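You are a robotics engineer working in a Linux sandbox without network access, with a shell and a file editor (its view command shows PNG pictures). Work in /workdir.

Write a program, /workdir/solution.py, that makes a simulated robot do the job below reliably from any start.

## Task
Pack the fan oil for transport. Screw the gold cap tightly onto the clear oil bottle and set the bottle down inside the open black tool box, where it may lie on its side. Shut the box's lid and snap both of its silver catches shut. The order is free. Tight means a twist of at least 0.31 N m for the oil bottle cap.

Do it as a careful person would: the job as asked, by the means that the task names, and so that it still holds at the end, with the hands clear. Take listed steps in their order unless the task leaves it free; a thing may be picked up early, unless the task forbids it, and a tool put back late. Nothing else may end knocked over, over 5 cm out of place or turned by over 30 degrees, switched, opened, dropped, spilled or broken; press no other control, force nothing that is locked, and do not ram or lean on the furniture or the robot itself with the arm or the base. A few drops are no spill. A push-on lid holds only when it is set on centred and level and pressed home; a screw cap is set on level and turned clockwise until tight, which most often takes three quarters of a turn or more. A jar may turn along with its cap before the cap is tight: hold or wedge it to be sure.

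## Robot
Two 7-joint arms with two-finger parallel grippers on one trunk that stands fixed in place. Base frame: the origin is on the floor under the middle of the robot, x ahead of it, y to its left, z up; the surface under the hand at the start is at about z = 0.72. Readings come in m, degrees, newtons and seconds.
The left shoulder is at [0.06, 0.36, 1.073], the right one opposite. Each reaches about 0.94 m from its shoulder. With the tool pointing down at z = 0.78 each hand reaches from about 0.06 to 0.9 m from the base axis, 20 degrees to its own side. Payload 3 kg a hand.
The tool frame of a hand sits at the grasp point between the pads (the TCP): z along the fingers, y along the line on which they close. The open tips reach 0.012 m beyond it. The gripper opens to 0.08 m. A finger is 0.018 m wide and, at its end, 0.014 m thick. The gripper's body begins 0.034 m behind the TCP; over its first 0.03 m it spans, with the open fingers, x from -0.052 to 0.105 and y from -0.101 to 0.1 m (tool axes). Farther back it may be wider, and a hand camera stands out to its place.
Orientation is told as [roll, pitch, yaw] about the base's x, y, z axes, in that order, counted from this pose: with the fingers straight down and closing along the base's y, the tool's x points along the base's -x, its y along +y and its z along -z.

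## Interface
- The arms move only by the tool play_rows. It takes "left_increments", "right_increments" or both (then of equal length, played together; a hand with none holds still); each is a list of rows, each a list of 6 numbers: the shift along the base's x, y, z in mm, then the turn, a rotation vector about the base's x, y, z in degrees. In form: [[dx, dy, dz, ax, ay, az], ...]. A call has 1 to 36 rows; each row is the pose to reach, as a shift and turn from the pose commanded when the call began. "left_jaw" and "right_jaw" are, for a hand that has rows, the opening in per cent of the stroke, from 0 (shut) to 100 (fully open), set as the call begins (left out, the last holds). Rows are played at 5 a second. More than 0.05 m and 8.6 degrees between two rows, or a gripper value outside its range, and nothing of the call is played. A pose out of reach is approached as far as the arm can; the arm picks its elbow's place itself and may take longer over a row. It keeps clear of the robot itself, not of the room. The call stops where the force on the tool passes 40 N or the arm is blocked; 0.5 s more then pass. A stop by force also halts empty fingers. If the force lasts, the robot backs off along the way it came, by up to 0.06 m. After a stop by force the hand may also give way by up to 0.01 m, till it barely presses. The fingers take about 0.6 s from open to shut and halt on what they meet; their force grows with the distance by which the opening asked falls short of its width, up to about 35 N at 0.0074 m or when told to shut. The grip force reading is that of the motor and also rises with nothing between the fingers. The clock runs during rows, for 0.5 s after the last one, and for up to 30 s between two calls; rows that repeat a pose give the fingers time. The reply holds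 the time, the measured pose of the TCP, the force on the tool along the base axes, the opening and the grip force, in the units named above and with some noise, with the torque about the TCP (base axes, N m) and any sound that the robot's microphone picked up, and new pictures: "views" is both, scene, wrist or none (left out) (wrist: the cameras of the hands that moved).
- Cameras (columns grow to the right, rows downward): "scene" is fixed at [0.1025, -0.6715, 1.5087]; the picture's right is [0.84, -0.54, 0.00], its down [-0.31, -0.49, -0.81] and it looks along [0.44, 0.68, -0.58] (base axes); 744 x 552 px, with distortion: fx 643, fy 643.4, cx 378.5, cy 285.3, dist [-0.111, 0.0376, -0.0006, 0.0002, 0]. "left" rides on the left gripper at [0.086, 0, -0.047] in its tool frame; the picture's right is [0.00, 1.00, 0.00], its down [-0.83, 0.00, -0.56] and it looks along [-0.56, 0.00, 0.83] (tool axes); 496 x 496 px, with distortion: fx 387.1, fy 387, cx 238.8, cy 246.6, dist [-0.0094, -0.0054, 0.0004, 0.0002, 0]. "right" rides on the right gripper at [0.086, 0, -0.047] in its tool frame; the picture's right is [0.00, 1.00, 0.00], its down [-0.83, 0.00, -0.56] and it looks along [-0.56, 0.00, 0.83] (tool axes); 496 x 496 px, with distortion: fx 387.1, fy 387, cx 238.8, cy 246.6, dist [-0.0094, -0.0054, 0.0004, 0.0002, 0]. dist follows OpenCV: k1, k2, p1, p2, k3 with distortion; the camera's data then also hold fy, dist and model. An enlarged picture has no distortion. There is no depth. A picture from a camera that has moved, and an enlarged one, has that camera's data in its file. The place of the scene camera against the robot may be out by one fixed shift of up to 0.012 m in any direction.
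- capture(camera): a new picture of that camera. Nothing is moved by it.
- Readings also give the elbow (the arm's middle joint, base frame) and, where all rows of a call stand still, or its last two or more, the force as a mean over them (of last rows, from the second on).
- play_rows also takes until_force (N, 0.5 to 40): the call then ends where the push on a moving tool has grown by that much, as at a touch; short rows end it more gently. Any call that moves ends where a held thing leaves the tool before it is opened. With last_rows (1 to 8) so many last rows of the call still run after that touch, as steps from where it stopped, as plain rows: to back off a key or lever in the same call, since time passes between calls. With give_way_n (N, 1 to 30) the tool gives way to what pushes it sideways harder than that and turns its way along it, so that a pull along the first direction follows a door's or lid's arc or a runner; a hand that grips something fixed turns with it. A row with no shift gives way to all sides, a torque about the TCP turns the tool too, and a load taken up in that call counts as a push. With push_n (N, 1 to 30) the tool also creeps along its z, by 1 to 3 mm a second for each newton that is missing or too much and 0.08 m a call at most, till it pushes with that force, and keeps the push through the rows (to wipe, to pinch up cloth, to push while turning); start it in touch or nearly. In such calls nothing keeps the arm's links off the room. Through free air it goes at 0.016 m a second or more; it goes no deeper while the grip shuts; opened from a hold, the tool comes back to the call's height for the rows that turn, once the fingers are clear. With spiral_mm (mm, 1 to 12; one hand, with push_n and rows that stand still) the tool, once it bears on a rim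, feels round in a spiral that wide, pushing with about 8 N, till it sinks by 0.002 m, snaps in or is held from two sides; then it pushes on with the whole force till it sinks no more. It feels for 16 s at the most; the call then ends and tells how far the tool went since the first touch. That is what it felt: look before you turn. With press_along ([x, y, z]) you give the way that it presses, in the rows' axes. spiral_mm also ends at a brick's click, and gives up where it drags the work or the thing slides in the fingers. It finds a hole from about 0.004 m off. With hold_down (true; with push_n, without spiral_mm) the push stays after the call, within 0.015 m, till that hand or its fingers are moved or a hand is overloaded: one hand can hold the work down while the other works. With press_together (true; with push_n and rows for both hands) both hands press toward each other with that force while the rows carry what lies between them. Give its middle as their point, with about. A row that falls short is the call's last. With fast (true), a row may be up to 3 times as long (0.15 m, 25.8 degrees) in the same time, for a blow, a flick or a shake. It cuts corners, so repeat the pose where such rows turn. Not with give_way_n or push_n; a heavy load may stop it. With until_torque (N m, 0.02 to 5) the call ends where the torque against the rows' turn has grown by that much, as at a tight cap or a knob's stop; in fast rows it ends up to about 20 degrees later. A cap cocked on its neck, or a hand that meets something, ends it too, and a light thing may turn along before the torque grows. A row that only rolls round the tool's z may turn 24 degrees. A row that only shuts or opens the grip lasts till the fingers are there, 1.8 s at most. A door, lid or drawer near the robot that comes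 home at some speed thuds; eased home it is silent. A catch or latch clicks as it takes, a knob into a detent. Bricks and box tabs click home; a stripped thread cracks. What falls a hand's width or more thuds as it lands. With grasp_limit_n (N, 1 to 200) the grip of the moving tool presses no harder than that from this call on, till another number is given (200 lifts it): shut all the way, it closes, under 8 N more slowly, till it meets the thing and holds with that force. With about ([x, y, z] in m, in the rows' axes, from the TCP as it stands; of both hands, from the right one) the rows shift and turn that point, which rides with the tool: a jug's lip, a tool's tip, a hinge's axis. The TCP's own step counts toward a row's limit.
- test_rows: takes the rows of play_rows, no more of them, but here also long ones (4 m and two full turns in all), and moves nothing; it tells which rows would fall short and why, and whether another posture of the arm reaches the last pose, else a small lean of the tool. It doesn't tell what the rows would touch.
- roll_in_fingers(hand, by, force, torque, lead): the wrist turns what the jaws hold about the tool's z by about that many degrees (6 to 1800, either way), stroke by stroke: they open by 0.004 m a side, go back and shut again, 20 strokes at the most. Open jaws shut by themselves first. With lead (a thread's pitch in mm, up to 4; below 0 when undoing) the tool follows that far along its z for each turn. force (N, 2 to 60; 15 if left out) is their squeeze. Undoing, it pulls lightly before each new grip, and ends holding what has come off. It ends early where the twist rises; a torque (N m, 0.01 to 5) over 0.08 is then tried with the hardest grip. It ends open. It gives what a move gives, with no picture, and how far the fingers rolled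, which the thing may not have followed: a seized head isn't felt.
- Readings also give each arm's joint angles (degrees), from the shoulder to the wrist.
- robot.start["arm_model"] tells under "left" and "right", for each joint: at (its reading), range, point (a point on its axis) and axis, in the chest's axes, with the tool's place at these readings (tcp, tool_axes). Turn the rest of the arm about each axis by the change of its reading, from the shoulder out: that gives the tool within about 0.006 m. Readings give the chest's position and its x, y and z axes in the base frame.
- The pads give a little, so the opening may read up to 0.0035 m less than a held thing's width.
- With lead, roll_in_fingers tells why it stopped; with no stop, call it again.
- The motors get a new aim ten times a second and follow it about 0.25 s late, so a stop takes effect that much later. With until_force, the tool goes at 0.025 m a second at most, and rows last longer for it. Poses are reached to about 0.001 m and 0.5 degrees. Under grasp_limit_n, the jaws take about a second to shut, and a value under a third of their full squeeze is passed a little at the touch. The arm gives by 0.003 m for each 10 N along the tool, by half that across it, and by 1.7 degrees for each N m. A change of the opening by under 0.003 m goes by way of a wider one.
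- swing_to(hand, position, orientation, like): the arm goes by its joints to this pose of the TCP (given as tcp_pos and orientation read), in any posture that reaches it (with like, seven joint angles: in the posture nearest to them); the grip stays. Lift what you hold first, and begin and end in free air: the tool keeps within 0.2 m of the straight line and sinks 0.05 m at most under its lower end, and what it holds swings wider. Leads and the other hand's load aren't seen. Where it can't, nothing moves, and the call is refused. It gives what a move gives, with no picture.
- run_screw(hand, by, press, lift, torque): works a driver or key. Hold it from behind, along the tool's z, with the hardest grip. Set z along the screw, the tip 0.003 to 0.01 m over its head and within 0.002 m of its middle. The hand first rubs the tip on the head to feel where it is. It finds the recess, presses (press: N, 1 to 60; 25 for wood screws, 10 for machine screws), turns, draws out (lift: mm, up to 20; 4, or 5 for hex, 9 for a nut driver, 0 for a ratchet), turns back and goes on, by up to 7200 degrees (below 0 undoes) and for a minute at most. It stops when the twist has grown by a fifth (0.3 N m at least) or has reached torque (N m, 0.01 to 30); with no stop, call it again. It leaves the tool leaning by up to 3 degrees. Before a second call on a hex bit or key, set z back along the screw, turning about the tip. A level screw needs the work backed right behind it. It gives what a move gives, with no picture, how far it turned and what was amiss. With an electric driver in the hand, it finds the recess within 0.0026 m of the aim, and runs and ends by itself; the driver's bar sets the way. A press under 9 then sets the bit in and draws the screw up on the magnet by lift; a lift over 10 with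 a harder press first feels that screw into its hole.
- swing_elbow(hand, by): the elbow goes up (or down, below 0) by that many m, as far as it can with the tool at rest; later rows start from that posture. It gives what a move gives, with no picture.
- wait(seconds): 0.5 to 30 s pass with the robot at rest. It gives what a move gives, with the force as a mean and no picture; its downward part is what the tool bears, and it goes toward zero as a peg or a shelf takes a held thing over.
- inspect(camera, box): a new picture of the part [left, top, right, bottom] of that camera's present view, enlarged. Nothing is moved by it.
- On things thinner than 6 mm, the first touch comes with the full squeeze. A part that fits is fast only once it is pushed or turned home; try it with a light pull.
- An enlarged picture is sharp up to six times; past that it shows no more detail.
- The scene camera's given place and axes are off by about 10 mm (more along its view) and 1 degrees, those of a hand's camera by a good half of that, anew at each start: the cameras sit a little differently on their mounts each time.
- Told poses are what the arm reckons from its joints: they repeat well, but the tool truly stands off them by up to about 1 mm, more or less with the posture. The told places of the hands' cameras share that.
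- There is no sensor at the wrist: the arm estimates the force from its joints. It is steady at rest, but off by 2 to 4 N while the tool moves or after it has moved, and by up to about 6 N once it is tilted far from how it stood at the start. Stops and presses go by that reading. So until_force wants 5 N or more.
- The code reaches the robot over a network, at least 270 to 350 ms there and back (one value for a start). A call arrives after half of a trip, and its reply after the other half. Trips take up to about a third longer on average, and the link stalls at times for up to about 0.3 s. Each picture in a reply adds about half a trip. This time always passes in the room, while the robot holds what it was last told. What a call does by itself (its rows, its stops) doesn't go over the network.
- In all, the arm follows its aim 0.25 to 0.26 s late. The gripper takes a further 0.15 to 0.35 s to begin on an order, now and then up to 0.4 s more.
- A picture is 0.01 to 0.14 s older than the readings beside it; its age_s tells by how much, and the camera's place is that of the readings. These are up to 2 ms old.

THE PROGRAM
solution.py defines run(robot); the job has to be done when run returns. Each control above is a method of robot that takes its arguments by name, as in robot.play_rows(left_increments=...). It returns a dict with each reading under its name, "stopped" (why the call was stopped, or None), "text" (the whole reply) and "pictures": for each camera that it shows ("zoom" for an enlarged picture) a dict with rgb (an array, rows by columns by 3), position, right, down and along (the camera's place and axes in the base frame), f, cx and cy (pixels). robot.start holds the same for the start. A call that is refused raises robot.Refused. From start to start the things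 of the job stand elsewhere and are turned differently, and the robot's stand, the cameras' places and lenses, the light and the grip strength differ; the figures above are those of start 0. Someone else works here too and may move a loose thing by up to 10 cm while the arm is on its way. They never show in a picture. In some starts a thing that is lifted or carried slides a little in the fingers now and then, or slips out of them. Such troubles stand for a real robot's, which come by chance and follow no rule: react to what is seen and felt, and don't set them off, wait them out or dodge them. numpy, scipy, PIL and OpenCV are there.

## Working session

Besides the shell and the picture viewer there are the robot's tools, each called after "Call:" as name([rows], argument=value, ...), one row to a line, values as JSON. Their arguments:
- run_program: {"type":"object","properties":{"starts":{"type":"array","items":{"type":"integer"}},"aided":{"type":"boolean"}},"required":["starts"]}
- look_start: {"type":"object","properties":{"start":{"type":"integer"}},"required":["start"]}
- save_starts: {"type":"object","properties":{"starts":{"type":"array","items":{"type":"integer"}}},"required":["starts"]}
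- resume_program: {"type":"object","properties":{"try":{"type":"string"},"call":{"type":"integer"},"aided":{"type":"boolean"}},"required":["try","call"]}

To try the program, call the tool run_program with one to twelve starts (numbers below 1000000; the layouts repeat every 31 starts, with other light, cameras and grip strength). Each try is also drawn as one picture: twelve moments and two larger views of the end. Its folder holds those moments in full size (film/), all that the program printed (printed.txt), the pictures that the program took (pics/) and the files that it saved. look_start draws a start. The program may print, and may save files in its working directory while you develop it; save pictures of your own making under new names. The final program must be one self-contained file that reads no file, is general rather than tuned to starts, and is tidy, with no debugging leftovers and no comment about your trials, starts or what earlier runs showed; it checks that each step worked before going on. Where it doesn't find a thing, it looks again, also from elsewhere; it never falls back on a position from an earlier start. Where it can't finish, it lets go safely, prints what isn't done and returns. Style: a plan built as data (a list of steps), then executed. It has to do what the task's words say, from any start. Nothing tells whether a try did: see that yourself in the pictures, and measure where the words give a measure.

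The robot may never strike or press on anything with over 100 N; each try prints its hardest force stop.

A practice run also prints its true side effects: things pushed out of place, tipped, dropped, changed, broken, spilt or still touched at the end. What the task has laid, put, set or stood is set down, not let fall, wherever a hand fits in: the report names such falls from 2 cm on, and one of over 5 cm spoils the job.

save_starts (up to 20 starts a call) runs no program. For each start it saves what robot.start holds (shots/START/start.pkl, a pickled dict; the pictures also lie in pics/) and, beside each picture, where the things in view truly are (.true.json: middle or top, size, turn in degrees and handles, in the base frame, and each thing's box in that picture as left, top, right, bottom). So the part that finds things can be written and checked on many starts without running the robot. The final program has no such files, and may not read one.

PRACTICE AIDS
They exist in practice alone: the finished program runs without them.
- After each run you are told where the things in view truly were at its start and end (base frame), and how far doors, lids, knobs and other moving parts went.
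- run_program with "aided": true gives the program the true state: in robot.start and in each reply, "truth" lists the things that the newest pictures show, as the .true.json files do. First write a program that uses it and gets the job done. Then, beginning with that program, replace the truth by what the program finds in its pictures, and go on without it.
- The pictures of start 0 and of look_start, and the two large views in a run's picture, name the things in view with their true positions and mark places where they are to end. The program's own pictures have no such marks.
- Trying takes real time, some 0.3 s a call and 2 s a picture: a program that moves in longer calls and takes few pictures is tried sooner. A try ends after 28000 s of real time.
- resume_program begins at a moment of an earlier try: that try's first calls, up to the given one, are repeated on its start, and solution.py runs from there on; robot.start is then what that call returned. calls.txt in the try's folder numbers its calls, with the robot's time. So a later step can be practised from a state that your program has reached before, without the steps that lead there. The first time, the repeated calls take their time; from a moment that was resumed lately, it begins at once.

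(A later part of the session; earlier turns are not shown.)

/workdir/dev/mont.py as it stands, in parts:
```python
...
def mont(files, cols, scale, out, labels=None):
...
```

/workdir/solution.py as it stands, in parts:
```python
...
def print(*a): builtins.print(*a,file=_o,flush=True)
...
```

View /workdir/dev/m1.png

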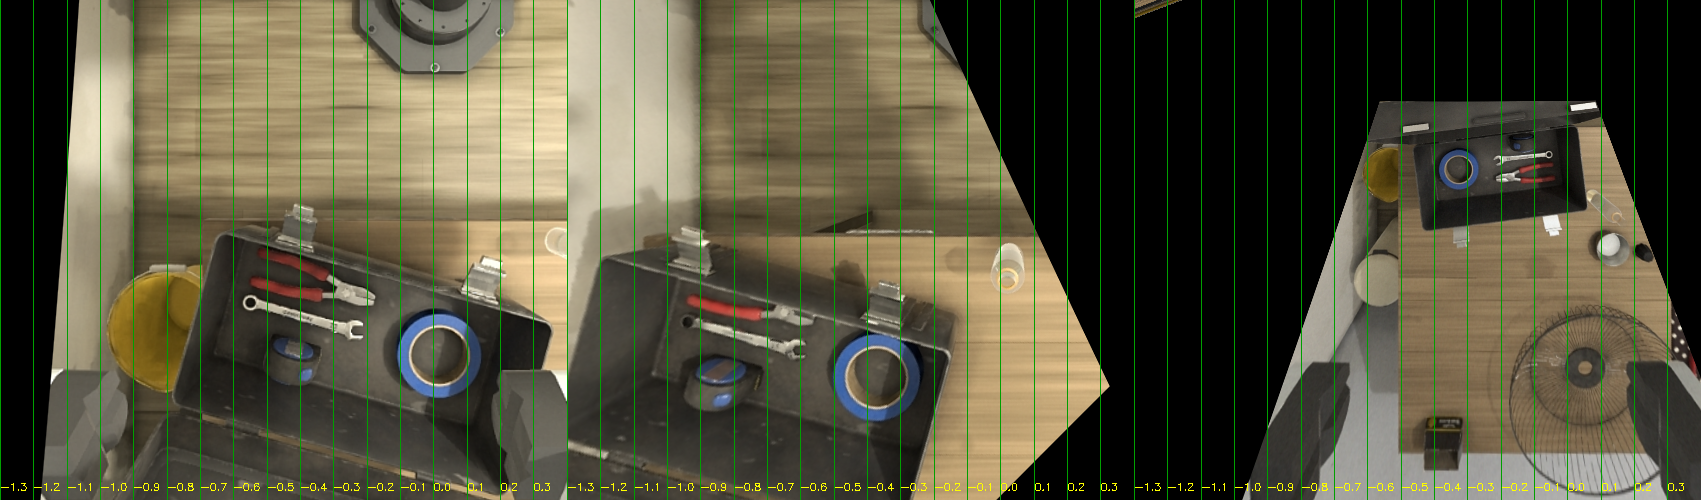

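```bash
mkdir -p /workdir/src; cd /workdir/src; cat > a_head.py <<'E'
"""Pack the fan oil: cap the bottle, stand it in the tool box, shut the lid, snap the catches.

The left hand starts the cap on the standing bottle. The right hand lifts the bottle by its
cap and tightens it while the left hand holds the body, then stands it in the box. The lid is
lowered between open fingers and each catch is pushed up until it clicks.

Units are metres, degrees and newtons; places are in the base frame unless said otherwise.
"""
import itertools
import warnings
from dataclasses import dataclass, replace
from functools import cached_property
from typing import Callable, NamedTuple

import cv2
import numpy as np
from scipy import ndimage
from scipy.optimize import least_squares
from scipy.spatial.transform import Rotation

# ---------------------------------------------------------------- sizes

HANDS = ("left", "right")
UP = np.array([0.0, 0.0, 1.0])
TABLE_Z = 0.72
TABLE_AREA = ((0.28, 1.0), (-0.65, 0.7))      # x and y between which things are looked for

JAW_STROKE = 0.08
TIP = 0.012                                   # the fingertips reach this far beyond the TCP
FINGER_HALF_WIDTH = 0.009

CAP_RADIUS, CAP_HEIGHT = 0.0123, 0.024
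BOTTLE_RADIUS, BOTTLE_HEIGHT = 0.0195, 0.133
BOTTLE_PROFILE = ((0.0175, 0.0), (0.0195, 0.003), (0.0195, 0.098), (0.0175, 0.104))
RING_RADIUS, RING_HEIGHT = 0.0123, 0.110      # the gold ring at the foot of the neck
THREAD_HEIGHT = 0.1155                        # of the cap's rim where the thread begins
CAPPED_HEIGHT = 0.137
TIGHT_TORQUE = 0.31

BOX_HALF_LENGTH, BOX_HALF_WIDTH, BOX_HEIGHT = 0.2, 0.105, 0.123
BOX_FLOOR = 0.004
LID_THICKNESS, LID_OPEN = 0.056, 105.0
CATCH_PLACES = (-0.112, 0.112)                # along the box's front
CATCH_PIVOT = (0.108, 0.103)                  # before the box's middle, above the table
CATCH_LENGTH, CATCH_HALF_WIDTH = 0.048, 0.023

# ---------------------------------------------------------------- geometry

FINGERS_DOWN = np.diag([-1.0, 1.0, -1.0])


class Pose(NamedTuple):
    """A place and three axes (the columns of R)."""
    p: np.ndarray
    R: np.ndarray

    def shifted(self, shift):
        return Pose(self.p + shift, self.R)

    def to_base(self, points):
        return self.p + np.asarray(points) @ self.R.T

    def from_base(self, points):
        return (np.asarray(points) - self.p) @ self.R


def unit(v):
    return v / np.maximum(np.linalg.norm(v, axis=-1, keepdims=True), 1e-12)


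def turn(axis, degrees):
    return Rotation.from_rotvec(unit(np.asarray(axis, float)) * degrees, degrees=True).as_matrix()


def turn_between(before, after):
    """The rotation vector, in degrees about the base axes, from one set of axes to another."""
    return Rotation.from_matrix(after @ before.T).as_rotvec(degrees=True)


def heading(degrees):
    return turn(UP, degrees)[:, 0]


def bearing(v):
    return float(np.degrees(np.arctan2(v[1], v[0])))


def above(place, height):
    """The point at this height over a place on the table."""
    return np.array([place[0], place[1], TABLE_Z + height])


def pointing_down(yaw, lean=0.0):
    """Tool axes whose camera looks toward yaw; a lean swings the tips toward the camera."""
    return turn(UP, yaw) @ turn([0, 1, 0], lean) @ FINGERS_DOWN


def between(start, end, step, angle):
    """Poses evenly spread along the straight way from start (left out) to end."""
    shift, twist = end.p - start.p, turn_between(start.R, end.R)
    size = np.linalg.norm(twist)
    count = int(np.ceil(max(np.linalg.norm(shift) / step, size / angle, 1)))
    return [Pose(start.p + shift * t, turn(twist, size * t) @ start.R)
            for t in np.arange(1, count + 1) / count]


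def through(poses, step=0.02, angle=8.0):
    """The way through these poses, without the first, in short steps."""
    return [pose for a, b in zip(poses, poses[1:]) for pose in between(a, b, step, angle)]


def revolved(profile, count=48):
    """Points on the surface of revolution about z with these (radius, height) pairs."""
    a = np.linspace(0, 2 * np.pi, count, endpoint=False)
    return np.vstack([np.c_[r * np.cos(a), r * np.sin(a), np.full(count, z)] for r, z in profile])


def grid(area, step):
    """The points of a level grid, as an array of rows (x) by columns (y) by 3, at z = 0."""
    x, y = np.meshgrid(*(np.arange(lo, hi + step / 2, step) for lo, hi in area), indexing="ij")
    return np.stack([x, y, np.zeros_like(x)], -1)


def best_of(points, score):
    index = np.unravel_index(np.argmax(score), score.shape)
    return points[index], float(score[index])


class Block(NamedTuple):
    """A solid cuboid between two corners of a frame, grown all round by a radius."""
    frame: Pose
    low: tuple
    high: tuple
    radius: float = 0.0

    def distance(self, points):
        local = self.frame.from_base(points)
        out = np.maximum(np.array(self.low) - local, local - np.array(self.high))
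        return np.linalg.norm(np.maximum(out, 0), axis=-1) + np.minimum(out.max(-1), 0) - self.radius


@dataclass(frozen=True)
class ToolBox:
    """The box's frame has x along its length and y toward its hinge; the lid's is on the hinge."""
    x: float
    y: float
    yaw: float
    lid: float = LID_OPEN

    @cached_property
    def frame(self):
        return Pose(above((self.x, self.y), 0), turn(UP, self.yaw))

    @cached_property
    def lid_frame(self):
        hinge = self.frame.to_base([0, BOX_HALF_WIDTH + 0.001, BOX_HEIGHT + 0.001])
        return Pose(hinge, self.frame.R @ turn([1, 0, 0], -self.lid))

    def catch_frame(self, along):
        """On a catch's pivot, with y pointing away from the box."""
        pivot = self.frame.to_base([along, -CATCH_PIVOT[0], CATCH_PIVOT[1]])
        return Pose(pivot, turn(UP, self.yaw + 180))

    def body_block(self):
        return Block(self.frame, (-BOX_HALF_LENGTH, -BOX_HALF_WIDTH, 0),
                     (BOX_HALF_LENGTH, BOX_HALF_WIDTH, BOX_HEIGHT))

    def lid_blocks(self):
        r, width = 0.008, 2 * BOX_HALF_WIDTH + 0.001
        shell = Block(self.lid_frame, (r - BOX_HALF_LENGTH, r - width, r),
                      (BOX_HALF_LENGTH - r, -r, LID_THICKNESS - r), r)
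        ledge = Block(self.lid_frame, (-0.135, -width - 0.006, 0), (0.135, -width, 0.02))
        handle = Block(self.lid_frame, (-0.08, -0.12, 0.05), (0.08, -0.092, 0.087))
        return [shell, ledge, handle]

    def catch_blocks(self):
        return [Block(self.catch_frame(along), (-CATCH_HALF_WIDTH, 0, -0.008),
                      (CATCH_HALF_WIDTH, CATCH_LENGTH, 0.024)) for along in CATCH_PLACES]

    def blocks(self):
        return [self.body_block(), *self.lid_blocks(), *self.catch_blocks()]

    def hulls(self):
        """Two sets of points whose convex hulls are the body and the lid."""
        corner = 0.014
        middles = np.array([[sx * (BOX_HALF_LENGTH - corner), sy * (BOX_HALF_WIDTH - corner), 0]
                            for sx in (-1, 1) for sy in (-1, 1)])

        def shell(profile):
            return (middles[:, None] + revolved(profile, 12)).reshape(-1, 3)

        body = shell(((corner - 0.004, 0), (corner, 0.006), (corner, BOX_HEIGHT)))
        lid = shell(((corner, 0), (corner, LID_THICKNESS - 0.01),
                     (corner - 0.003, LID_THICKNESS - 0.003), (corner - 0.01, LID_THICKNESS)))
        return [self.frame.to_base(body),
                self.lid_frame.to_base(lid - [0, BOX_HALF_WIDTH + 0.001, 0])]


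E
cat > b_vision.py <<'E'
# ---------------------------------------------------------------- pictures

def tool_pose(reply, hand):
    tilt = Rotation.from_euler("xyz", reply[f"{hand}_orientation"], degrees=True).as_matrix()
    return Pose(np.array(reply[f"{hand}_tcp_pos"], float), tilt @ FINGERS_DOWN)


def ramp(value, zero, one):
    return np.clip((value - zero) / (one - zero), 0, 1)


class View:
    """A hand camera's picture. The mount (shift and turn) corrects the camera's told place."""

    def __init__(self, picture, tool, width, mount):
        self.picture, self.tool, self.width = picture, tool, width
        self.rgb = picture["rgb"]
        self.told = Pose(np.array(picture["position"], float),
                         np.array([picture["right"], picture["down"], picture["along"]]).T)
        self.camera = self.mounted(mount)
        self.focal = np.array([picture["f"], picture.get("fy", picture["f"])])
        self.centre = np.array([picture["cx"], picture["cy"]])
        self.dist = np.array(picture.get("dist", np.zeros(5)), float)

    def mounted(self, mount):
        return Pose(self.told.to_base(mount[:3]),
                    self.told.R @ Rotation.from_rotvec(mount[3:]).as_matrix())

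    def remounted(self, mount):
        return View(self.picture, self.tool, self.width, mount)

    def project(self, points):
        local = self.camera.from_base(points)
        xy = local[..., :2] / np.maximum(local[..., 2:], 0.01)
        r2 = np.minimum((xy ** 2).sum(-1, keepdims=True), 1.0)
        return self.centre + self.focal * xy * (1 + self.dist[0] * r2 + self.dist[1] * r2 ** 2)

    def rays(self, pixels):
        """Directions, in the camera's axes, in which these pixels look."""
        xy = (np.asarray(pixels, float).reshape(-1, 1, 2) - self.centre) / self.focal
        xy = cv2.undistortPoints(xy, np.eye(3), self.dist).reshape(-1, 2)
        return unit(np.c_[xy, np.ones(len(xy))])

    def silhouette(self, points):
        mask = np.zeros(self.rgb.shape[:2], np.uint8)
        corners = cv2.convexHull(self.project(points).astype(np.float32))
        return cv2.fillConvexPoly(mask, corners.round().astype(np.int32), 1)

    @staticmethod
    def sample(image, pixels):
        return ndimage.map_coordinates(image, [pixels[..., 1], pixels[..., 0]], order=1)

    def sees(self, pixels):
        return self.sample(self.unhidden, pixels) > 0.99

    @cached_property
    def unhidden(self):
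        """One where the hand's own fingers don't hide the room."""
        half = self.width / 2
        finger = np.array([[x, half + y, z] for x in (-0.011, 0.011) for y, z in (
            (-0.002, 0.014), (0.017, 0.014), (-0.002, -0.034), (0.034, -0.034), (0.03, -0.015))])
        hidden = sum(self.silhouette(self.tool.to_base(finger * [1, side, 1])) for side in (-1, 1))
        return (hidden == 0).astype(np.float32)

    @cached_property
    def tones(self):
        """Brightness, red over blue and red over green, as logarithms, less those of the table."""
        red, green, blue = cv2.split(np.log(cv2.GaussianBlur(self.rgb.astype(np.float32), (0, 0), 0.7) + 8))
        tones = np.stack([(red + green) / 2, red - blue, red - green])
        seen = tones[:, ::4, ::4][:, self.unhidden[::4, ::4] > 0]
        warmth = seen[1] + seen[2]
        wood = seen[:, np.abs(warmth - np.percentile(warmth, 85)) < 0.06]
        return tones - np.median(wood, axis=1)[:, None, None]

    @cached_property
    def black(self):
        return ramp(self.tones[0], -0.1, -0.6) * ramp(self.tones[1], -0.14, -0.3)

    @cached_property
    def gold(self):
        return ramp(self.tones[1], 0.1, 0.5)

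    @cached_property
    def pale(self):
        return -self.tones[1]

    @cached_property
    def blue(self):
        return self.tones[0] + self.tones[2] / 2 - self.tones[1]


def calibrate(views):
    """The mount that makes features matched between the views of one hand's camera agree."""
    sift = cv2.SIFT_create(2500, contrastThreshold=0.012, edgeThreshold=12, enable_precise_upscale=True)
    features = []
    for view in views:
        grey = (255 * (cv2.cvtColor(view.rgb, cv2.COLOR_RGB2GRAY) / 255) ** 0.7).astype(np.uint8)
        mask = cv2.erode(view.unhidden.astype(np.uint8), np.ones((61, 61), np.uint8))
        points, codes = sift.detectAndCompute(grey, mask)
        if len(points) > 10:
            features.append((view, view.rays([point.pt for point in points]),
                             np.sqrt(codes / codes.sum(1, keepdims=True))))

    def miss(mount, view_a, rays_a, view_b, rays_b):
        a, b = view_a.mounted(mount), view_b.mounted(mount)
        base, rays_a, rays_b = unit(b.p - a.p), rays_a @ a.R.T, rays_b @ b.R.T
        across_a, across_b = np.cross(base, rays_a), np.cross(base, rays_b)
        spread = np.sqrt((across_a ** 2).sum(-1) + (across_b ** 2).sum(-1))
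        return np.einsum("...i,...i", across_a, rays_b) / spread * view_a.focal[0]

    mount, matches = np.zeros(6), []
    for (view_a, rays_a, codes_a), (view_b, rays_b, codes_b) in itertools.combinations(features, 2):
        if np.linalg.norm(view_a.told.p - view_b.told.p) < 0.04:
            continue
        unlike = np.sqrt(np.maximum(2 - 2 * codes_a @ codes_b.T, 0))
        unlike[np.abs(miss(mount, view_a, rays_a[:, None], view_b, rays_b[None])) > 16] = 2
        best, two = unlike.argmin(1), np.partition(unlike, 1, axis=1)
        good = ((two[:, 0] < np.minimum(0.75 * two[:, 1], 0.42))
                & (unlike.argmin(0)[best] == np.arange(len(best))))
        matches.append((view_a, rays_a[good], view_b, rays_b[best[good]]))

    def misses(m):
        return np.concatenate([miss(m, *match) for match in matches] + [m[:3] * 60, m[3:] * 30])

    for scale in (4, 1.2, 0.4):
        mount = least_squares(misses, mount, loss="cauchy", f_scale=scale, x_scale=0.01).x
    return mount, int((np.abs(misses(mount)) < 0.8).sum())


def outline_edges(view, hulls, index, image, reach, contrast, hidden_by):
    """Where the image falls most steeply across the outline of one convex hull.

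    Gives the outline's points as weights on the hull's points, their outward normals, the edges
    found near them, and the number of points that were looked at.
    """
    corners = view.project(hulls[index])
    order = cv2.convexHull(corners.astype(np.float32), returnPoints=False).ravel()
    sides = corners[np.roll(order, -1)] - corners[order]
    lengths = np.linalg.norm(sides, axis=1)
    ends = np.cumsum(lengths)
    along = np.linspace(0, ends[-1], int(np.clip(ends[-1] / 4, 24, 240)), endpoint=False)
    side = np.searchsorted(ends, along, side="right")
    rest = (ends[side] - along) / lengths[side]
    weights = np.zeros((len(along), len(corners)))
    weights[np.arange(len(along)), order[side]] = rest
    weights[np.arange(len(along)), np.roll(order, -1)[side]] = 1 - rest
    points = weights @ hulls[index]
    pixels, normals = view.project(points), unit(sides[side][:, ::-1] * [1, -1])
    offsets = np.arange(-reach - 1, reach + 1.1, 0.25)
    lines = pixels[:, None] + offsets[:, None] * normals[:, None]
    looked = view.sees(lines).all(1) & (view.camera.from_base(points)[:, 2] > 0.04)
    for other in hidden_by:
        looked &= view.sample(view.silhouette(hulls[other]).astype(np.float32), lines).max(1) == 0
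    profile = view.sample(image, lines)
    fall = profile[:, :-8] - profile[:, 8:]
    steepest = np.argmax(fall * (1 - 0.3 * (offsets[4:-4] / reach) ** 2), axis=1)
    found = looked & (fall[np.arange(len(fall)), steepest] > contrast)
    edges = pixels + offsets[4:-4][steepest, None] * normals
    return weights[found], normals[found], edges[found], int(looked.sum())


def fit_outline(views, shape, values, scales, looks, reaches):
    """Adjusts values until the hulls that shape(values) gives lie on edges in the views.

    looks holds, for each hull, the view's image in which it is bright, the least contrast of an
    edge and the hulls that may hide it. Also gives the share of the outline that lies on edges.
    """
    values, scales, share = np.array(values, float), np.array(scales, float), 0.0
    for reach in reaches:
        hulls, found, looked = shape(values), [], 0
        for view, (index, (image, contrast, hidden_by)) in itertools.product(views, enumerate(looks)):
            *edges, count = outline_edges(view, hulls, index, image(view), reach, contrast, hidden_by)
            found.append((view, index, *edges))
            looked += count
        if sum(len(item[2]) for item in found) < 12:
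            return values, 0.0

        def misses(change):
            moved = shape(values + change * scales)
            return np.concatenate([((view.project(weights @ moved[index]) - edges) * normals).sum(1)
                                   for view, index, weights, normals, edges in found])

        fit = least_squares(lambda change: np.r_[misses(change), 0.05 * change], np.zeros(len(values)),
                            loss="cauchy", f_scale=max(reach / 5, 0.6), diff_step=None, max_nfev=25)
        share = float((np.abs(misses(fit.x)) < 1.5).sum() / looked)
        values = values + fit.x * scales
    return values, share


def mean_over(views, measure, least=2):
    """The mean of measure(view), which gives values and where they count, over the views."""
    total, count = 0.0, 0.0
    for view in views:
        value, counts = measure(view)
        total, count = total + value * counts, count + counts
    return total / np.maximum(count, min(least, len(views)))


def behind_box(view, points, box):
    """Which points the box hides from this view."""
    hidden = np.zeros(points.shape[:-1], bool)
    for block in (box.body_block(), box.lid_blocks()[0]):
        eye = block.frame.from_base(view.camera.p)
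        way = block.frame.from_base(points) - eye + 1e-9
        cuts = np.stack([(np.array(block.low) - block.radius - eye) / way,
                         (np.array(block.high) + block.radius - eye) / way])
        enter, leave = cuts.min(0).max(-1), cuts.max(0).min(-1)
        hidden |= (enter < leave) & (enter > 0) & (enter < 1)
    return hidden


# ---------------------------------------------------------------- finding things

def fit_box(views, box, reaches=(14, 8, 4, 3)):
    """The box as its dark outline shows it, starting from a guess, and how well that fits."""
    looks = [(lambda view: view.black, 0.15, [1]), (lambda view: view.black, 0.15, [0])]
    values, share = fit_outline(views, lambda v: ToolBox(*v).hulls(), [box.x, box.y, box.yaw, box.lid],
                                [0.002, 0.002, 0.5, 0.5], looks, reaches)
    return ToolBox(*map(float, values)), share


def find_box(views, lid=LID_OPEN):
    """Slides and turns the box's shape through the space that all the views show as black."""
    step, heights = 0.01, (0.01, 0.06, 0.11, 0.16, 0.22, 0.29)
    places, near = grid(((0.1, 1.2), TABLE_AREA[1]), step), grid(((-0.34, 0.34),) * 2, step)

    def not_black(view, height):
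        pixels = view.project(places + above((0, 0), height))
        soft = cv2.blur(cv2.morphologyEx(view.black, cv2.MORPH_CLOSE, np.ones((9, 9))), (5, 5))
        return 1 - view.sample(soft, pixels), view.sees(pixels)

    layers = []
    for height in heights:
        seen = [not_black(view, height) for view in views]
        count = sum(counts for _, counts in seen)
        light = sum(value * counts for value, counts in seen) / np.maximum(count, 1)
        layers.append(((1 - 2 * ramp(light, 0.15, 0.65)) * np.minimum(count / 2, 1)).astype(np.float32))
    guesses = []
    for yaw in range(0, 360, 6):
        model, score = ToolBox(0, 0, yaw, lid), 0.0
        for height, layer in zip(heights, layers):
            points = near + above((0, 0), height)
            gap = np.minimum(model.body_block().distance(points), model.lid_blocks()[0].distance(points))
            weights = np.where(gap < 0, 1.0, np.where(gap < 0.04, -0.5, 0.0)).astype(np.float32)
            score = score + cv2.filter2D(layer, -1, weights, borderType=cv2.BORDER_CONSTANT)
        place, value = best_of(places, score)
        guesses.append((value, ToolBox(place[0], place[1], yaw, lid)))
    guesses.sort(key=lambda guess: -guess[0])
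    return max((fit_box(views, guess) for _, guess in guesses[:2]), key=lambda fit: fit[1])


def find_bottle(views, box):
    """The place where all the views show an upright column paler than both its sides."""
    places = grid(TABLE_AREA, 0.005)

    def column(view):
        pale = cv2.GaussianBlur(view.pale, (0, 0), 1.0)
        sideways = unit(np.cross(places - view.camera.p, UP))
        values, counts = 0.0, 0.0
        for height in (0.03, 0.05, 0.065, 0.08, 0.095):
            middle = places + above((0, 0), height)
            pixels = [view.project(middle + sideways * d) for d in (-0.027, -0.013, 0.013, 0.027)]
            left, in_left, in_right, right = (view.sample(pale, p) for p in pixels)
            counts_here = view.sees(pixels[0]) & view.sees(pixels[3]) & ~behind_box(view, middle, box)
            step = np.minimum(in_left, in_right) - np.maximum(left, right)
            values, counts = values + ramp(step, 0, 0.1) * counts_here, counts + counts_here
        return values / np.maximum(counts, 1), counts / 5

    score = mean_over(views, column, least=3)
    return best_of(places, score * (box.body_block().distance(places + above((0, 0), 0.05)) > 0.015))


def find_gold(views, box, height):
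    """The place where all the views show a gold spot of the cap's size at this height."""
    points = grid(TABLE_AREA, 0.004) + above((0, 0), height)

    def spot(view):
        gold = cv2.GaussianBlur(view.gold, (0, 0), 1.0)
        ring = revolved(((1, 0),), 8) @ view.camera.R.T
        inside = np.mean([view.sample(gold, view.project(points + 0.007 * d)) for d in ring], axis=0)
        around = np.mean([view.sample(gold, view.project(points + 0.026 * d)) for d in ring], axis=0)
        return inside - 2 * around, view.sees(view.project(points)) & ~behind_box(view, points, box)

    return best_of(points, mean_over(views, spot, least=3))


CAP_POINTS = revolved(((CAP_RADIUS, -CAP_HEIGHT / 2), (CAP_RADIUS, CAP_HEIGHT / 2 - 0.001),
                       (CAP_RADIUS - 0.001, CAP_HEIGHT / 2)))
BODY_POINTS = revolved(BOTTLE_PROFILE)
RING_POINTS = revolved(((RING_RADIUS, RING_HEIGHT - 0.001), (RING_RADIUS, RING_HEIGHT + 0.001)))
CAP_LOOK = (lambda view: view.tones[1], 0.08, [])
RING_LOOK = (lambda view: view.tones[1], 0.04, [])
BODY_LOOK = (lambda view: view.blue, 0.05, [])


def fit_cap(views, middle, reaches=(10, 5, 3)):
    """The middle of an upright cap at a known height, and how well its outline fits."""
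    place, share = fit_outline(views, lambda v: [CAP_POINTS + [*v, middle[2]]], middle[:2],
                               [0.001] * 2, [CAP_LOOK], reaches)
    return np.array([*place, middle[2]]), share


def fit_open_bottle(views, place, reaches=(10, 5, 3)):
    """The place of the open bottle by its body and gold ring, and how well they fit."""
    place, share = fit_outline(views, lambda v: [BODY_POINTS + above(v, 0), RING_POINTS + above(v, 0)],
                               place[:2], [0.001] * 2, [BODY_LOOK, RING_LOOK], reaches)
    return above(place, 0), share


E
cat > ../dev/load.py <<'E'
import glob,sys,types,pickle,time
import numpy as np, cv2
def load(upto='z'):
    src=''.join(open(f).read() for f in sorted(glob.glob('/workdir/src/[a-z]_*.py')) if f.split('/')[-1][0]<=upto)
    open('/tmp/_sol.py','w').write(src)
    sys.path.insert(0,'/tmp'); sys.modules.pop('_sol',None); sys.dont_write_bytecode=True
    import _sol; return _sol
E
cat > ../dev/t_vis.py <<'E'
from load import *; S=load('b'); from mont import mont
ims=[]; keep={}
for s in (2,5,12,19,22,24,25,27):
    log=pickle.load(open(f'../runs/009_start{s}/log.pkl','rb'))
    T={}
    for r in log:
        for t in r['truth']: T.setdefault(t['name'],{}).update(t)
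    V={}; t0=time.time()
    for h in S.HANDS:
        vs=[S.View(r['pictures'][h],S.tool_pose(r,h),r[h+'_width'],np.zeros(6)) for r in log if h in r['pictures']]
        m,n=S.calibrate(vs[:5]); V[h]=[v.remounted(m) for v in vs]; keep[s,h]=m
    views=V['left'][:5]+V['right']; t1=time.time()
    box,sh=S.find_box(views); t2=time.time()
    tb=T['tool box']; ax=np.array(T['left tool box catch']['pivot'])-T['right tool box catch']['pivot']
    b,sb=S.find_bottle(views,box); c,sc=S.find_gold(views,box,0.012); t3=time.time()
    e=lambda p,n:((np.array(p[:2])-T[n]['centre'][:2])*1000).round(1)
    b2,s2=S.fit_open_bottle(V['left'][6:7],b); c2,s3=S.fit_cap(V['left'][7:8],c)
    print(s,'box',((np.array([box.x,box.y])-tb['top'][:2])*1000).round(1),round((box.yaw-S.bearing(-ax)+180)%360-180,2),round(box.lid,1),round(sh,2),'bottle',e(b,'oil bottle'),round(sb,2),e(b2,'oil bottle'),round(s2,2),'cap',e(c,'oil bottle cap'),round(sc,2),e(c2,'oil bottle cap'),round(s3,2),np.round(np.diff([t0,t1,t2,t3]),1))
    if s in (22,24):
        for v in (V['right'][2],V['right'][4],V['left'][4]):
            im=v.rgb[:,:,::-1].copy()
            for hh in box.hulls(): cv2.polylines(im,[cv2.convexHull(v.project(hh).astype(np.float32)).round().astype(int)],True,(0,255,0),1)
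            ims+=[im,(np.dstack([v.black*v.unhidden,v.gold,S.ramp(v.pale,0,0.4)])*255).astype(np.uint8)]
mont(ims,6,0.6,'m1.png'); pickle.dump(keep,open('mounts.pkl','wb'))
E
cd ../dev; python3 t_vis.py
```

```text
2 box [ -86.2 -104.7] -89.78 101.9 0.4 bottle [ 0. -2.] 0.89 [1.8 2.3] 0.79 cap [ 0. -4.] 0.79 [1.3 1.8] 0.93 [2.3 2.  2.3]
5 box [291.1 -53.5] 179.77 99.8 0.24 bottle [-1. -3.] 0.85 [1.  2.6] 0.76 cap [ 2. -4.] 0.76 [1.6 1.5] 0.62 [1.7 2.2 3.2]
12 box [ 3.1 -2.3] 0.07 102.3 0.4 bottle [0. 1.] 0.82 [1.  2.1] 0.82 cap [ 4. -2.] 0.75 [2.2 0.6] 0.88 [2.5 2.2 3.2]
19 box [-2.4 -3.6] -0.1 104.1 0.55 bottle [-1. -4.] 0.94 [0.9 0.9] 0.79 cap [ 0. -6.] 0.67 [ 1.3 -0.2] 0.93 [2.1 2.3 3.2]
22 box [140.1 -61.4] 175.82 109.1 0.14 bottle [-3. -1.] 0.9 [-0.5  1.9] 0.68 cap [-4. -6.] 0.94 [ 0.1 -0.6] 0.83 [1.9 1.6 2.2]
24 box [169.8   7.4] 131.42 103.5 0.13 bottle [ 0. -1.] 0.95 [ 1.2 -0.3] 0.81 cap [-2. -2.] 0.89 [0.5 0.3] 0.85 [1.6 2.2 3.2]
25 box [25.3  3.8] -0.76 93.1 0.3 bottle [-2. -3.] 0.86 [-1.4  2. ] 0.78 cap [ 0. -4.] 0.86 [-1.  -0.1] 0.86 [2.3 2.3 3.2]
27 box [4.7 2.3] 0.13 100.9 0.35 bottle [ 0. -3.] 0.91 [-0.8 -1.8] 0.88 cap [-2. -6.] 0.86 [-2.5 -2.6] 0.84 [1.9 2.1 3.2]
```

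View /workdir/dev/m1.png

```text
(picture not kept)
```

```bash
cd /workdir && ls -la . src dev runs | head -100 && cat src/a_head.py
```

```text
.:
total 40
drwxr-xr-x  8 agent agent 4096 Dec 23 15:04 .
drwxr-xr-x 22 root  root  4096 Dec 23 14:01 ..
drwxr-xr-x  2 agent agent 4096 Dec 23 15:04 dev
drwxr-xr-x  2 agent agent 4096 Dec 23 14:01 pics
drwxr-xr-x 16 agent agent 4096 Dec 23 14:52 runs
drwxr-xr-x 42 agent agent 4096 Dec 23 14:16 shots
-rw-r--r--  1 agent agent 4145 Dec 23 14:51 solution.py
drwxr-xr-x  2 agent agent 4096 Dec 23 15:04 src
drwxr-xr-x  3 agent agent 4096 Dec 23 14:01 start0

dev:
total 1448
drwxr-xr-x 2 agent agent    4096 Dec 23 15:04 .
drwxr-xr-x 8 agent agent    4096 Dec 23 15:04 ..
-rw-r--r-- 1 agent agent    3574 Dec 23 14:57 cal0.py
-rw-r--r-- 1 agent agent     891 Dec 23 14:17 e1.py
-rw-r--r-- 1 agent agent    1561 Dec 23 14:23 e2.py
-rw-r--r-- 1 agent agent    1638 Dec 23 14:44 e3.py
-rw-r--r-- 1 agent agent    1286 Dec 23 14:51 e4.py
-rw-r--r-- 1 agent agent    1395 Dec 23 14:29 kin0.py
-rw-r--r-- 1 agent agent     352 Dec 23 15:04 load.py
-rw-r--r-- 1 agent agent 1414139 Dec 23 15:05 m1.png
-rw-r--r-- 1 agent agent     663 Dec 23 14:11 mont.py
-rw-r--r-- 1 agent agent    1477 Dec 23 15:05 mounts.pkl
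-rw-r--r-- 1 agent agent     899 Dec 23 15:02 ortho0.py
-rw-r--r-- 1 agent agent    1705 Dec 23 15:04 t_vis.py
-rw-r--r-- 1 agent agent     809 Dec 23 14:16 tab.py
-rw-r--r-- 1 agent agent     391 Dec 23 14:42 vis0.py
-rw-r--r-- 1 agent agent    2767 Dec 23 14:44 xlib.py

runs:
total 64
drwxr-xr-x 16 agent agent 4096 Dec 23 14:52 .
drwxr-xr-x  8 agent agent 4096 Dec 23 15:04 ..
drwxr-xr-x  4 agent agent 4096 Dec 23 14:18 003_start0
drwxr-xr-x  4 agent agent 4096 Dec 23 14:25 004_start0
drwxr-xr-x  4 agent agent 4096 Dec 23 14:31 005_start21
drwxr-xr-x  4 agent agent 4096 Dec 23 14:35 006_start21
drwxr-xr-x  4 agent agent 4096 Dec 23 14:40 007_start21
drwxr-xr-x  4 agent agent 4096 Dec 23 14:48 008_start21
drwxr-xr-x  4 agent agent 4096 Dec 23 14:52 009_start12
drwxr-xr-x  4 agent agent 4096 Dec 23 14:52 009_start19
drwxr-xr-x  4 agent agent 4096 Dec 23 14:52 009_start2
drwxr-xr-x  4 agent agent 4096 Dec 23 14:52 009_start22
drwxr-xr-x  4 agent agent 4096 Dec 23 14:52 009_start24
drwxr-xr-x  4 agent agent 4096 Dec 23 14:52 009_start25
drwxr-xr-x  4 agent agent 4096 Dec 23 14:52 009_start27
drwxr-xr-x  4 agent agent 4096 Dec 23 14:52 009_start5

src:
total 32
drwxr-xr-x 2 agent agent  4096 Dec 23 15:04 .
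drwxr-xr-x 8 agent agent  4096 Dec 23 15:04 ..
-rw-r--r-- 1 agent agent  7392 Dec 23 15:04 a_head.py
-rw-r--r-- 1 agent agent 15228 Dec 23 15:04 b_vision.py
"""Pack the fan oil: cap the bottle, stand it in the tool box, shut the lid, snap the catches.

The left hand starts the cap on the standing bottle. The right hand lifts the bottle by its
cap and tightens it while the left hand holds the body, then stands it in the box. The lid is
lowered between open fingers and each catch is pushed up until it clicks.

Units are metres, degrees and newtons; places are in the base frame unless said otherwise.
"""
import itertools
import warnings
from dataclasses import dataclass, replace
from functools import cached_property
from typing import Callable, NamedTuple

import cv2
import numpy as np
from scipy import ndimage
from scipy.optimize import least_squares
from scipy.spatial.transform import Rotation

# ---------------------------------------------------------------- sizes

HANDS = ("left", "right")
UP = np.array([0.0, 0.0, 1.0])
TABLE_Z = 0.72
TABLE_AREA = ((0.28, 1.0), (-0.65, 0.7))      # x and y between which things are looked for

JAW_STROKE = 0.08
TIP = 0.012                                   # the fingertips reach this far beyond the TCP
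FINGER_HALF_WIDTH = 0.009

CAP_RADIUS, CAP_HEIGHT = 0.0123, 0.024
BOTTLE_RADIUS, BOTTLE_HEIGHT = 0.0195, 0.133
BOTTLE_PROFILE = ((0.0175, 0.0), (0.0195, 0.003), (0.0195, 0.098), (0.0175, 0.104))
RING_RADIUS, RING_HEIGHT = 0.0123, 0.110      # the gold ring at the foot of the neck
THREAD_HEIGHT = 0.1155                        # of the cap's rim where the thread begins
CAPPED_HEIGHT = 0.137
TIGHT_TORQUE = 0.31

BOX_HALF_LENGTH, BOX_HALF_WIDTH, BOX_HEIGHT = 0.2, 0.105, 0.123
BOX_FLOOR = 0.004
LID_THICKNESS, LID_OPEN = 0.056, 105.0
CATCH_PLACES = (-0.112, 0.112)                # along the box's front
CATCH_PIVOT = (0.108, 0.103)                  # before the box's middle, above the table
CATCH_LENGTH, CATCH_HALF_WIDTH = 0.048, 0.023

# ---------------------------------------------------------------- geometry

FINGERS_DOWN = np.diag([-1.0, 1.0, -1.0])


class Pose(NamedTuple):
    """A place and three axes (the columns of R)."""
    p: np.ndarray
    R: np.ndarray

    def shifted(self, shift):
        return Pose(self.p + shift, self.R)

    def to_base(self, points):
        return self.p + np.asarray(points) @ self.R.T

    def from_base(self, points):
        return (np.asarray(points) - self.p) @ self.R


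def unit(v):
    return v / np.maximum(np.linalg.norm(v, axis=-1, keepdims=True), 1e-12)


def turn(axis, degrees):
    return Rotation.from_rotvec(unit(np.asarray(axis, float)) * degrees, degrees=True).as_matrix()


def turn_between(before, after):
    """The rotation vector, in degrees about the base axes, from one set of axes to another."""
    return Rotation.from_matrix(after @ before.T).as_rotvec(degrees=True)


def heading(degrees):
    return turn(UP, degrees)[:, 0]


def bearing(v):
    return float(np.degrees(np.arctan2(v[1], v[0])))


def above(place, height):
    """The point at this height over a place on the table."""
    return np.array([place[0], place[1], TABLE_Z + height])


def pointing_down(yaw, lean=0.0):
    """Tool axes whose camera looks toward yaw; a lean swings the tips toward the camera."""
    return turn(UP, yaw) @ turn([0, 1, 0], lean) @ FINGERS_DOWN


def between(start, end, step, angle):
    """Poses evenly spread along the straight way from start (left out) to end."""
    shift, twist = end.p - start.p, turn_between(start.R, end.R)
    size = np.linalg.norm(twist)
    count = int(np.ceil(max(np.linalg.norm(shift) / step, size / angle, 1)))
    return [Pose(start.p + shift * t, turn(twist, size * t) @ start.R)
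            for t in np.arange(1, count + 1) / count]


def through(poses, step=0.02, angle=8.0):
    """The way through these poses, without the first, in short steps."""
    return [pose for a, b in zip(poses, poses[1:]) for pose in between(a, b, step, angle)]


def revolved(profile, count=48):
    """Points on the surface of revolution about z with these (radius, height) pairs."""
    a = np.linspace(0, 2 * np.pi, count, endpoint=False)
    return np.vstack([np.c_[r * np.cos(a), r * np.sin(a), np.full(count, z)] for r, z in profile])


def grid(area, step):
    """The points of a level grid, as an array of rows (x) by columns (y) by 3, at z = 0."""
    x, y = np.meshgrid(*(np.arange(lo, hi + step / 2, step) for lo, hi in area), indexing="ij")
    return np.stack([x, y, np.zeros_like(x)], -1)


def best_of(points, score):
    index = np.unravel_index(np.argmax(score), score.shape)
    return points[index], float(score[index])


class Block(NamedTuple):
    """A solid cuboid between two corners of a frame, grown all round by a radius."""
    frame: Pose
    low: tuple
    high: tuple
    radius: float = 0.0

    def distance(self, points):
        local = self.frame.from_base(points)
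        out = np.maximum(np.array(self.low) - local, local - np.array(self.high))
        return np.linalg.norm(np.maximum(out, 0), axis=-1) + np.minimum(out.max(-1), 0) - self.radius


@dataclass(frozen=True)
class ToolBox:
    """The box's frame has x along its length and y toward its hinge; the lid's is on the hinge."""
    x: float
    y: float
    yaw: float
    lid: float = LID_OPEN

    @cached_property
    def frame(self):
        return Pose(above((self.x, self.y), 0), turn(UP, self.yaw))

    @cached_property
    def lid_frame(self):
        hinge = self.frame.to_base([0, BOX_HALF_WIDTH + 0.001, BOX_HEIGHT + 0.001])
        return Pose(hinge, self.frame.R @ turn([1, 0, 0], -self.lid))

    def catch_frame(self, along):
        """On a catch's pivot, with y pointing away from the box."""
        pivot = self.frame.to_base([along, -CATCH_PIVOT[0], CATCH_PIVOT[1]])
        return Pose(pivot, turn(UP, self.yaw + 180))

    def body_block(self):
        return Block(self.frame, (-BOX_HALF_LENGTH, -BOX_HALF_WIDTH, 0),
                     (BOX_HALF_LENGTH, BOX_HALF_WIDTH, BOX_HEIGHT))

    def lid_blocks(self):
        r, width = 0.008, 2 * BOX_HALF_WIDTH + 0.001
        shell = Block(self.lid_frame, (r - BOX_HALF_LENGTH, r - width, r),
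                      (BOX_HALF_LENGTH - r, -r, LID_THICKNESS - r), r)
        ledge = Block(self.lid_frame, (-0.135, -width - 0.006, 0), (0.135, -width, 0.02))
        handle = Block(self.lid_frame, (-0.08, -0.12, 0.05), (0.08, -0.092, 0.087))
        return [shell, ledge, handle]

    def catch_blocks(self):
        return [Block(self.catch_frame(along), (-CATCH_HALF_WIDTH, 0, -0.008),
                      (CATCH_HALF_WIDTH, CATCH_LENGTH, 0.024)) for along in CATCH_PLACES]

    def blocks(self):
        return [self.body_block(), *self.lid_blocks(), *self.catch_blocks()]

    def hulls(self):
        """Two sets of points whose convex hulls are the body and the lid."""
        corner = 0.014
        middles = np.array([[sx * (BOX_HALF_LENGTH - corner), sy * (BOX_HALF_WIDTH - corner), 0]
                            for sx in (-1, 1) for sy in (-1, 1)])

        def shell(profile):
            return (middles[:, None] + revolved(profile, 12)).reshape(-1, 3)

        body = shell(((corner - 0.004, 0), (corner, 0.006), (corner, BOX_HEIGHT)))
        lid = shell(((corner, 0), (corner, LID_THICKNESS - 0.01),
                     (corner - 0.003, LID_THICKNESS - 0.003), (corner - 0.01, LID_THICKNESS)))
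        return [self.frame.to_base(body),
                self.lid_frame.to_base(lid - [0, BOX_HALF_WIDTH + 0.001, 0])]
```

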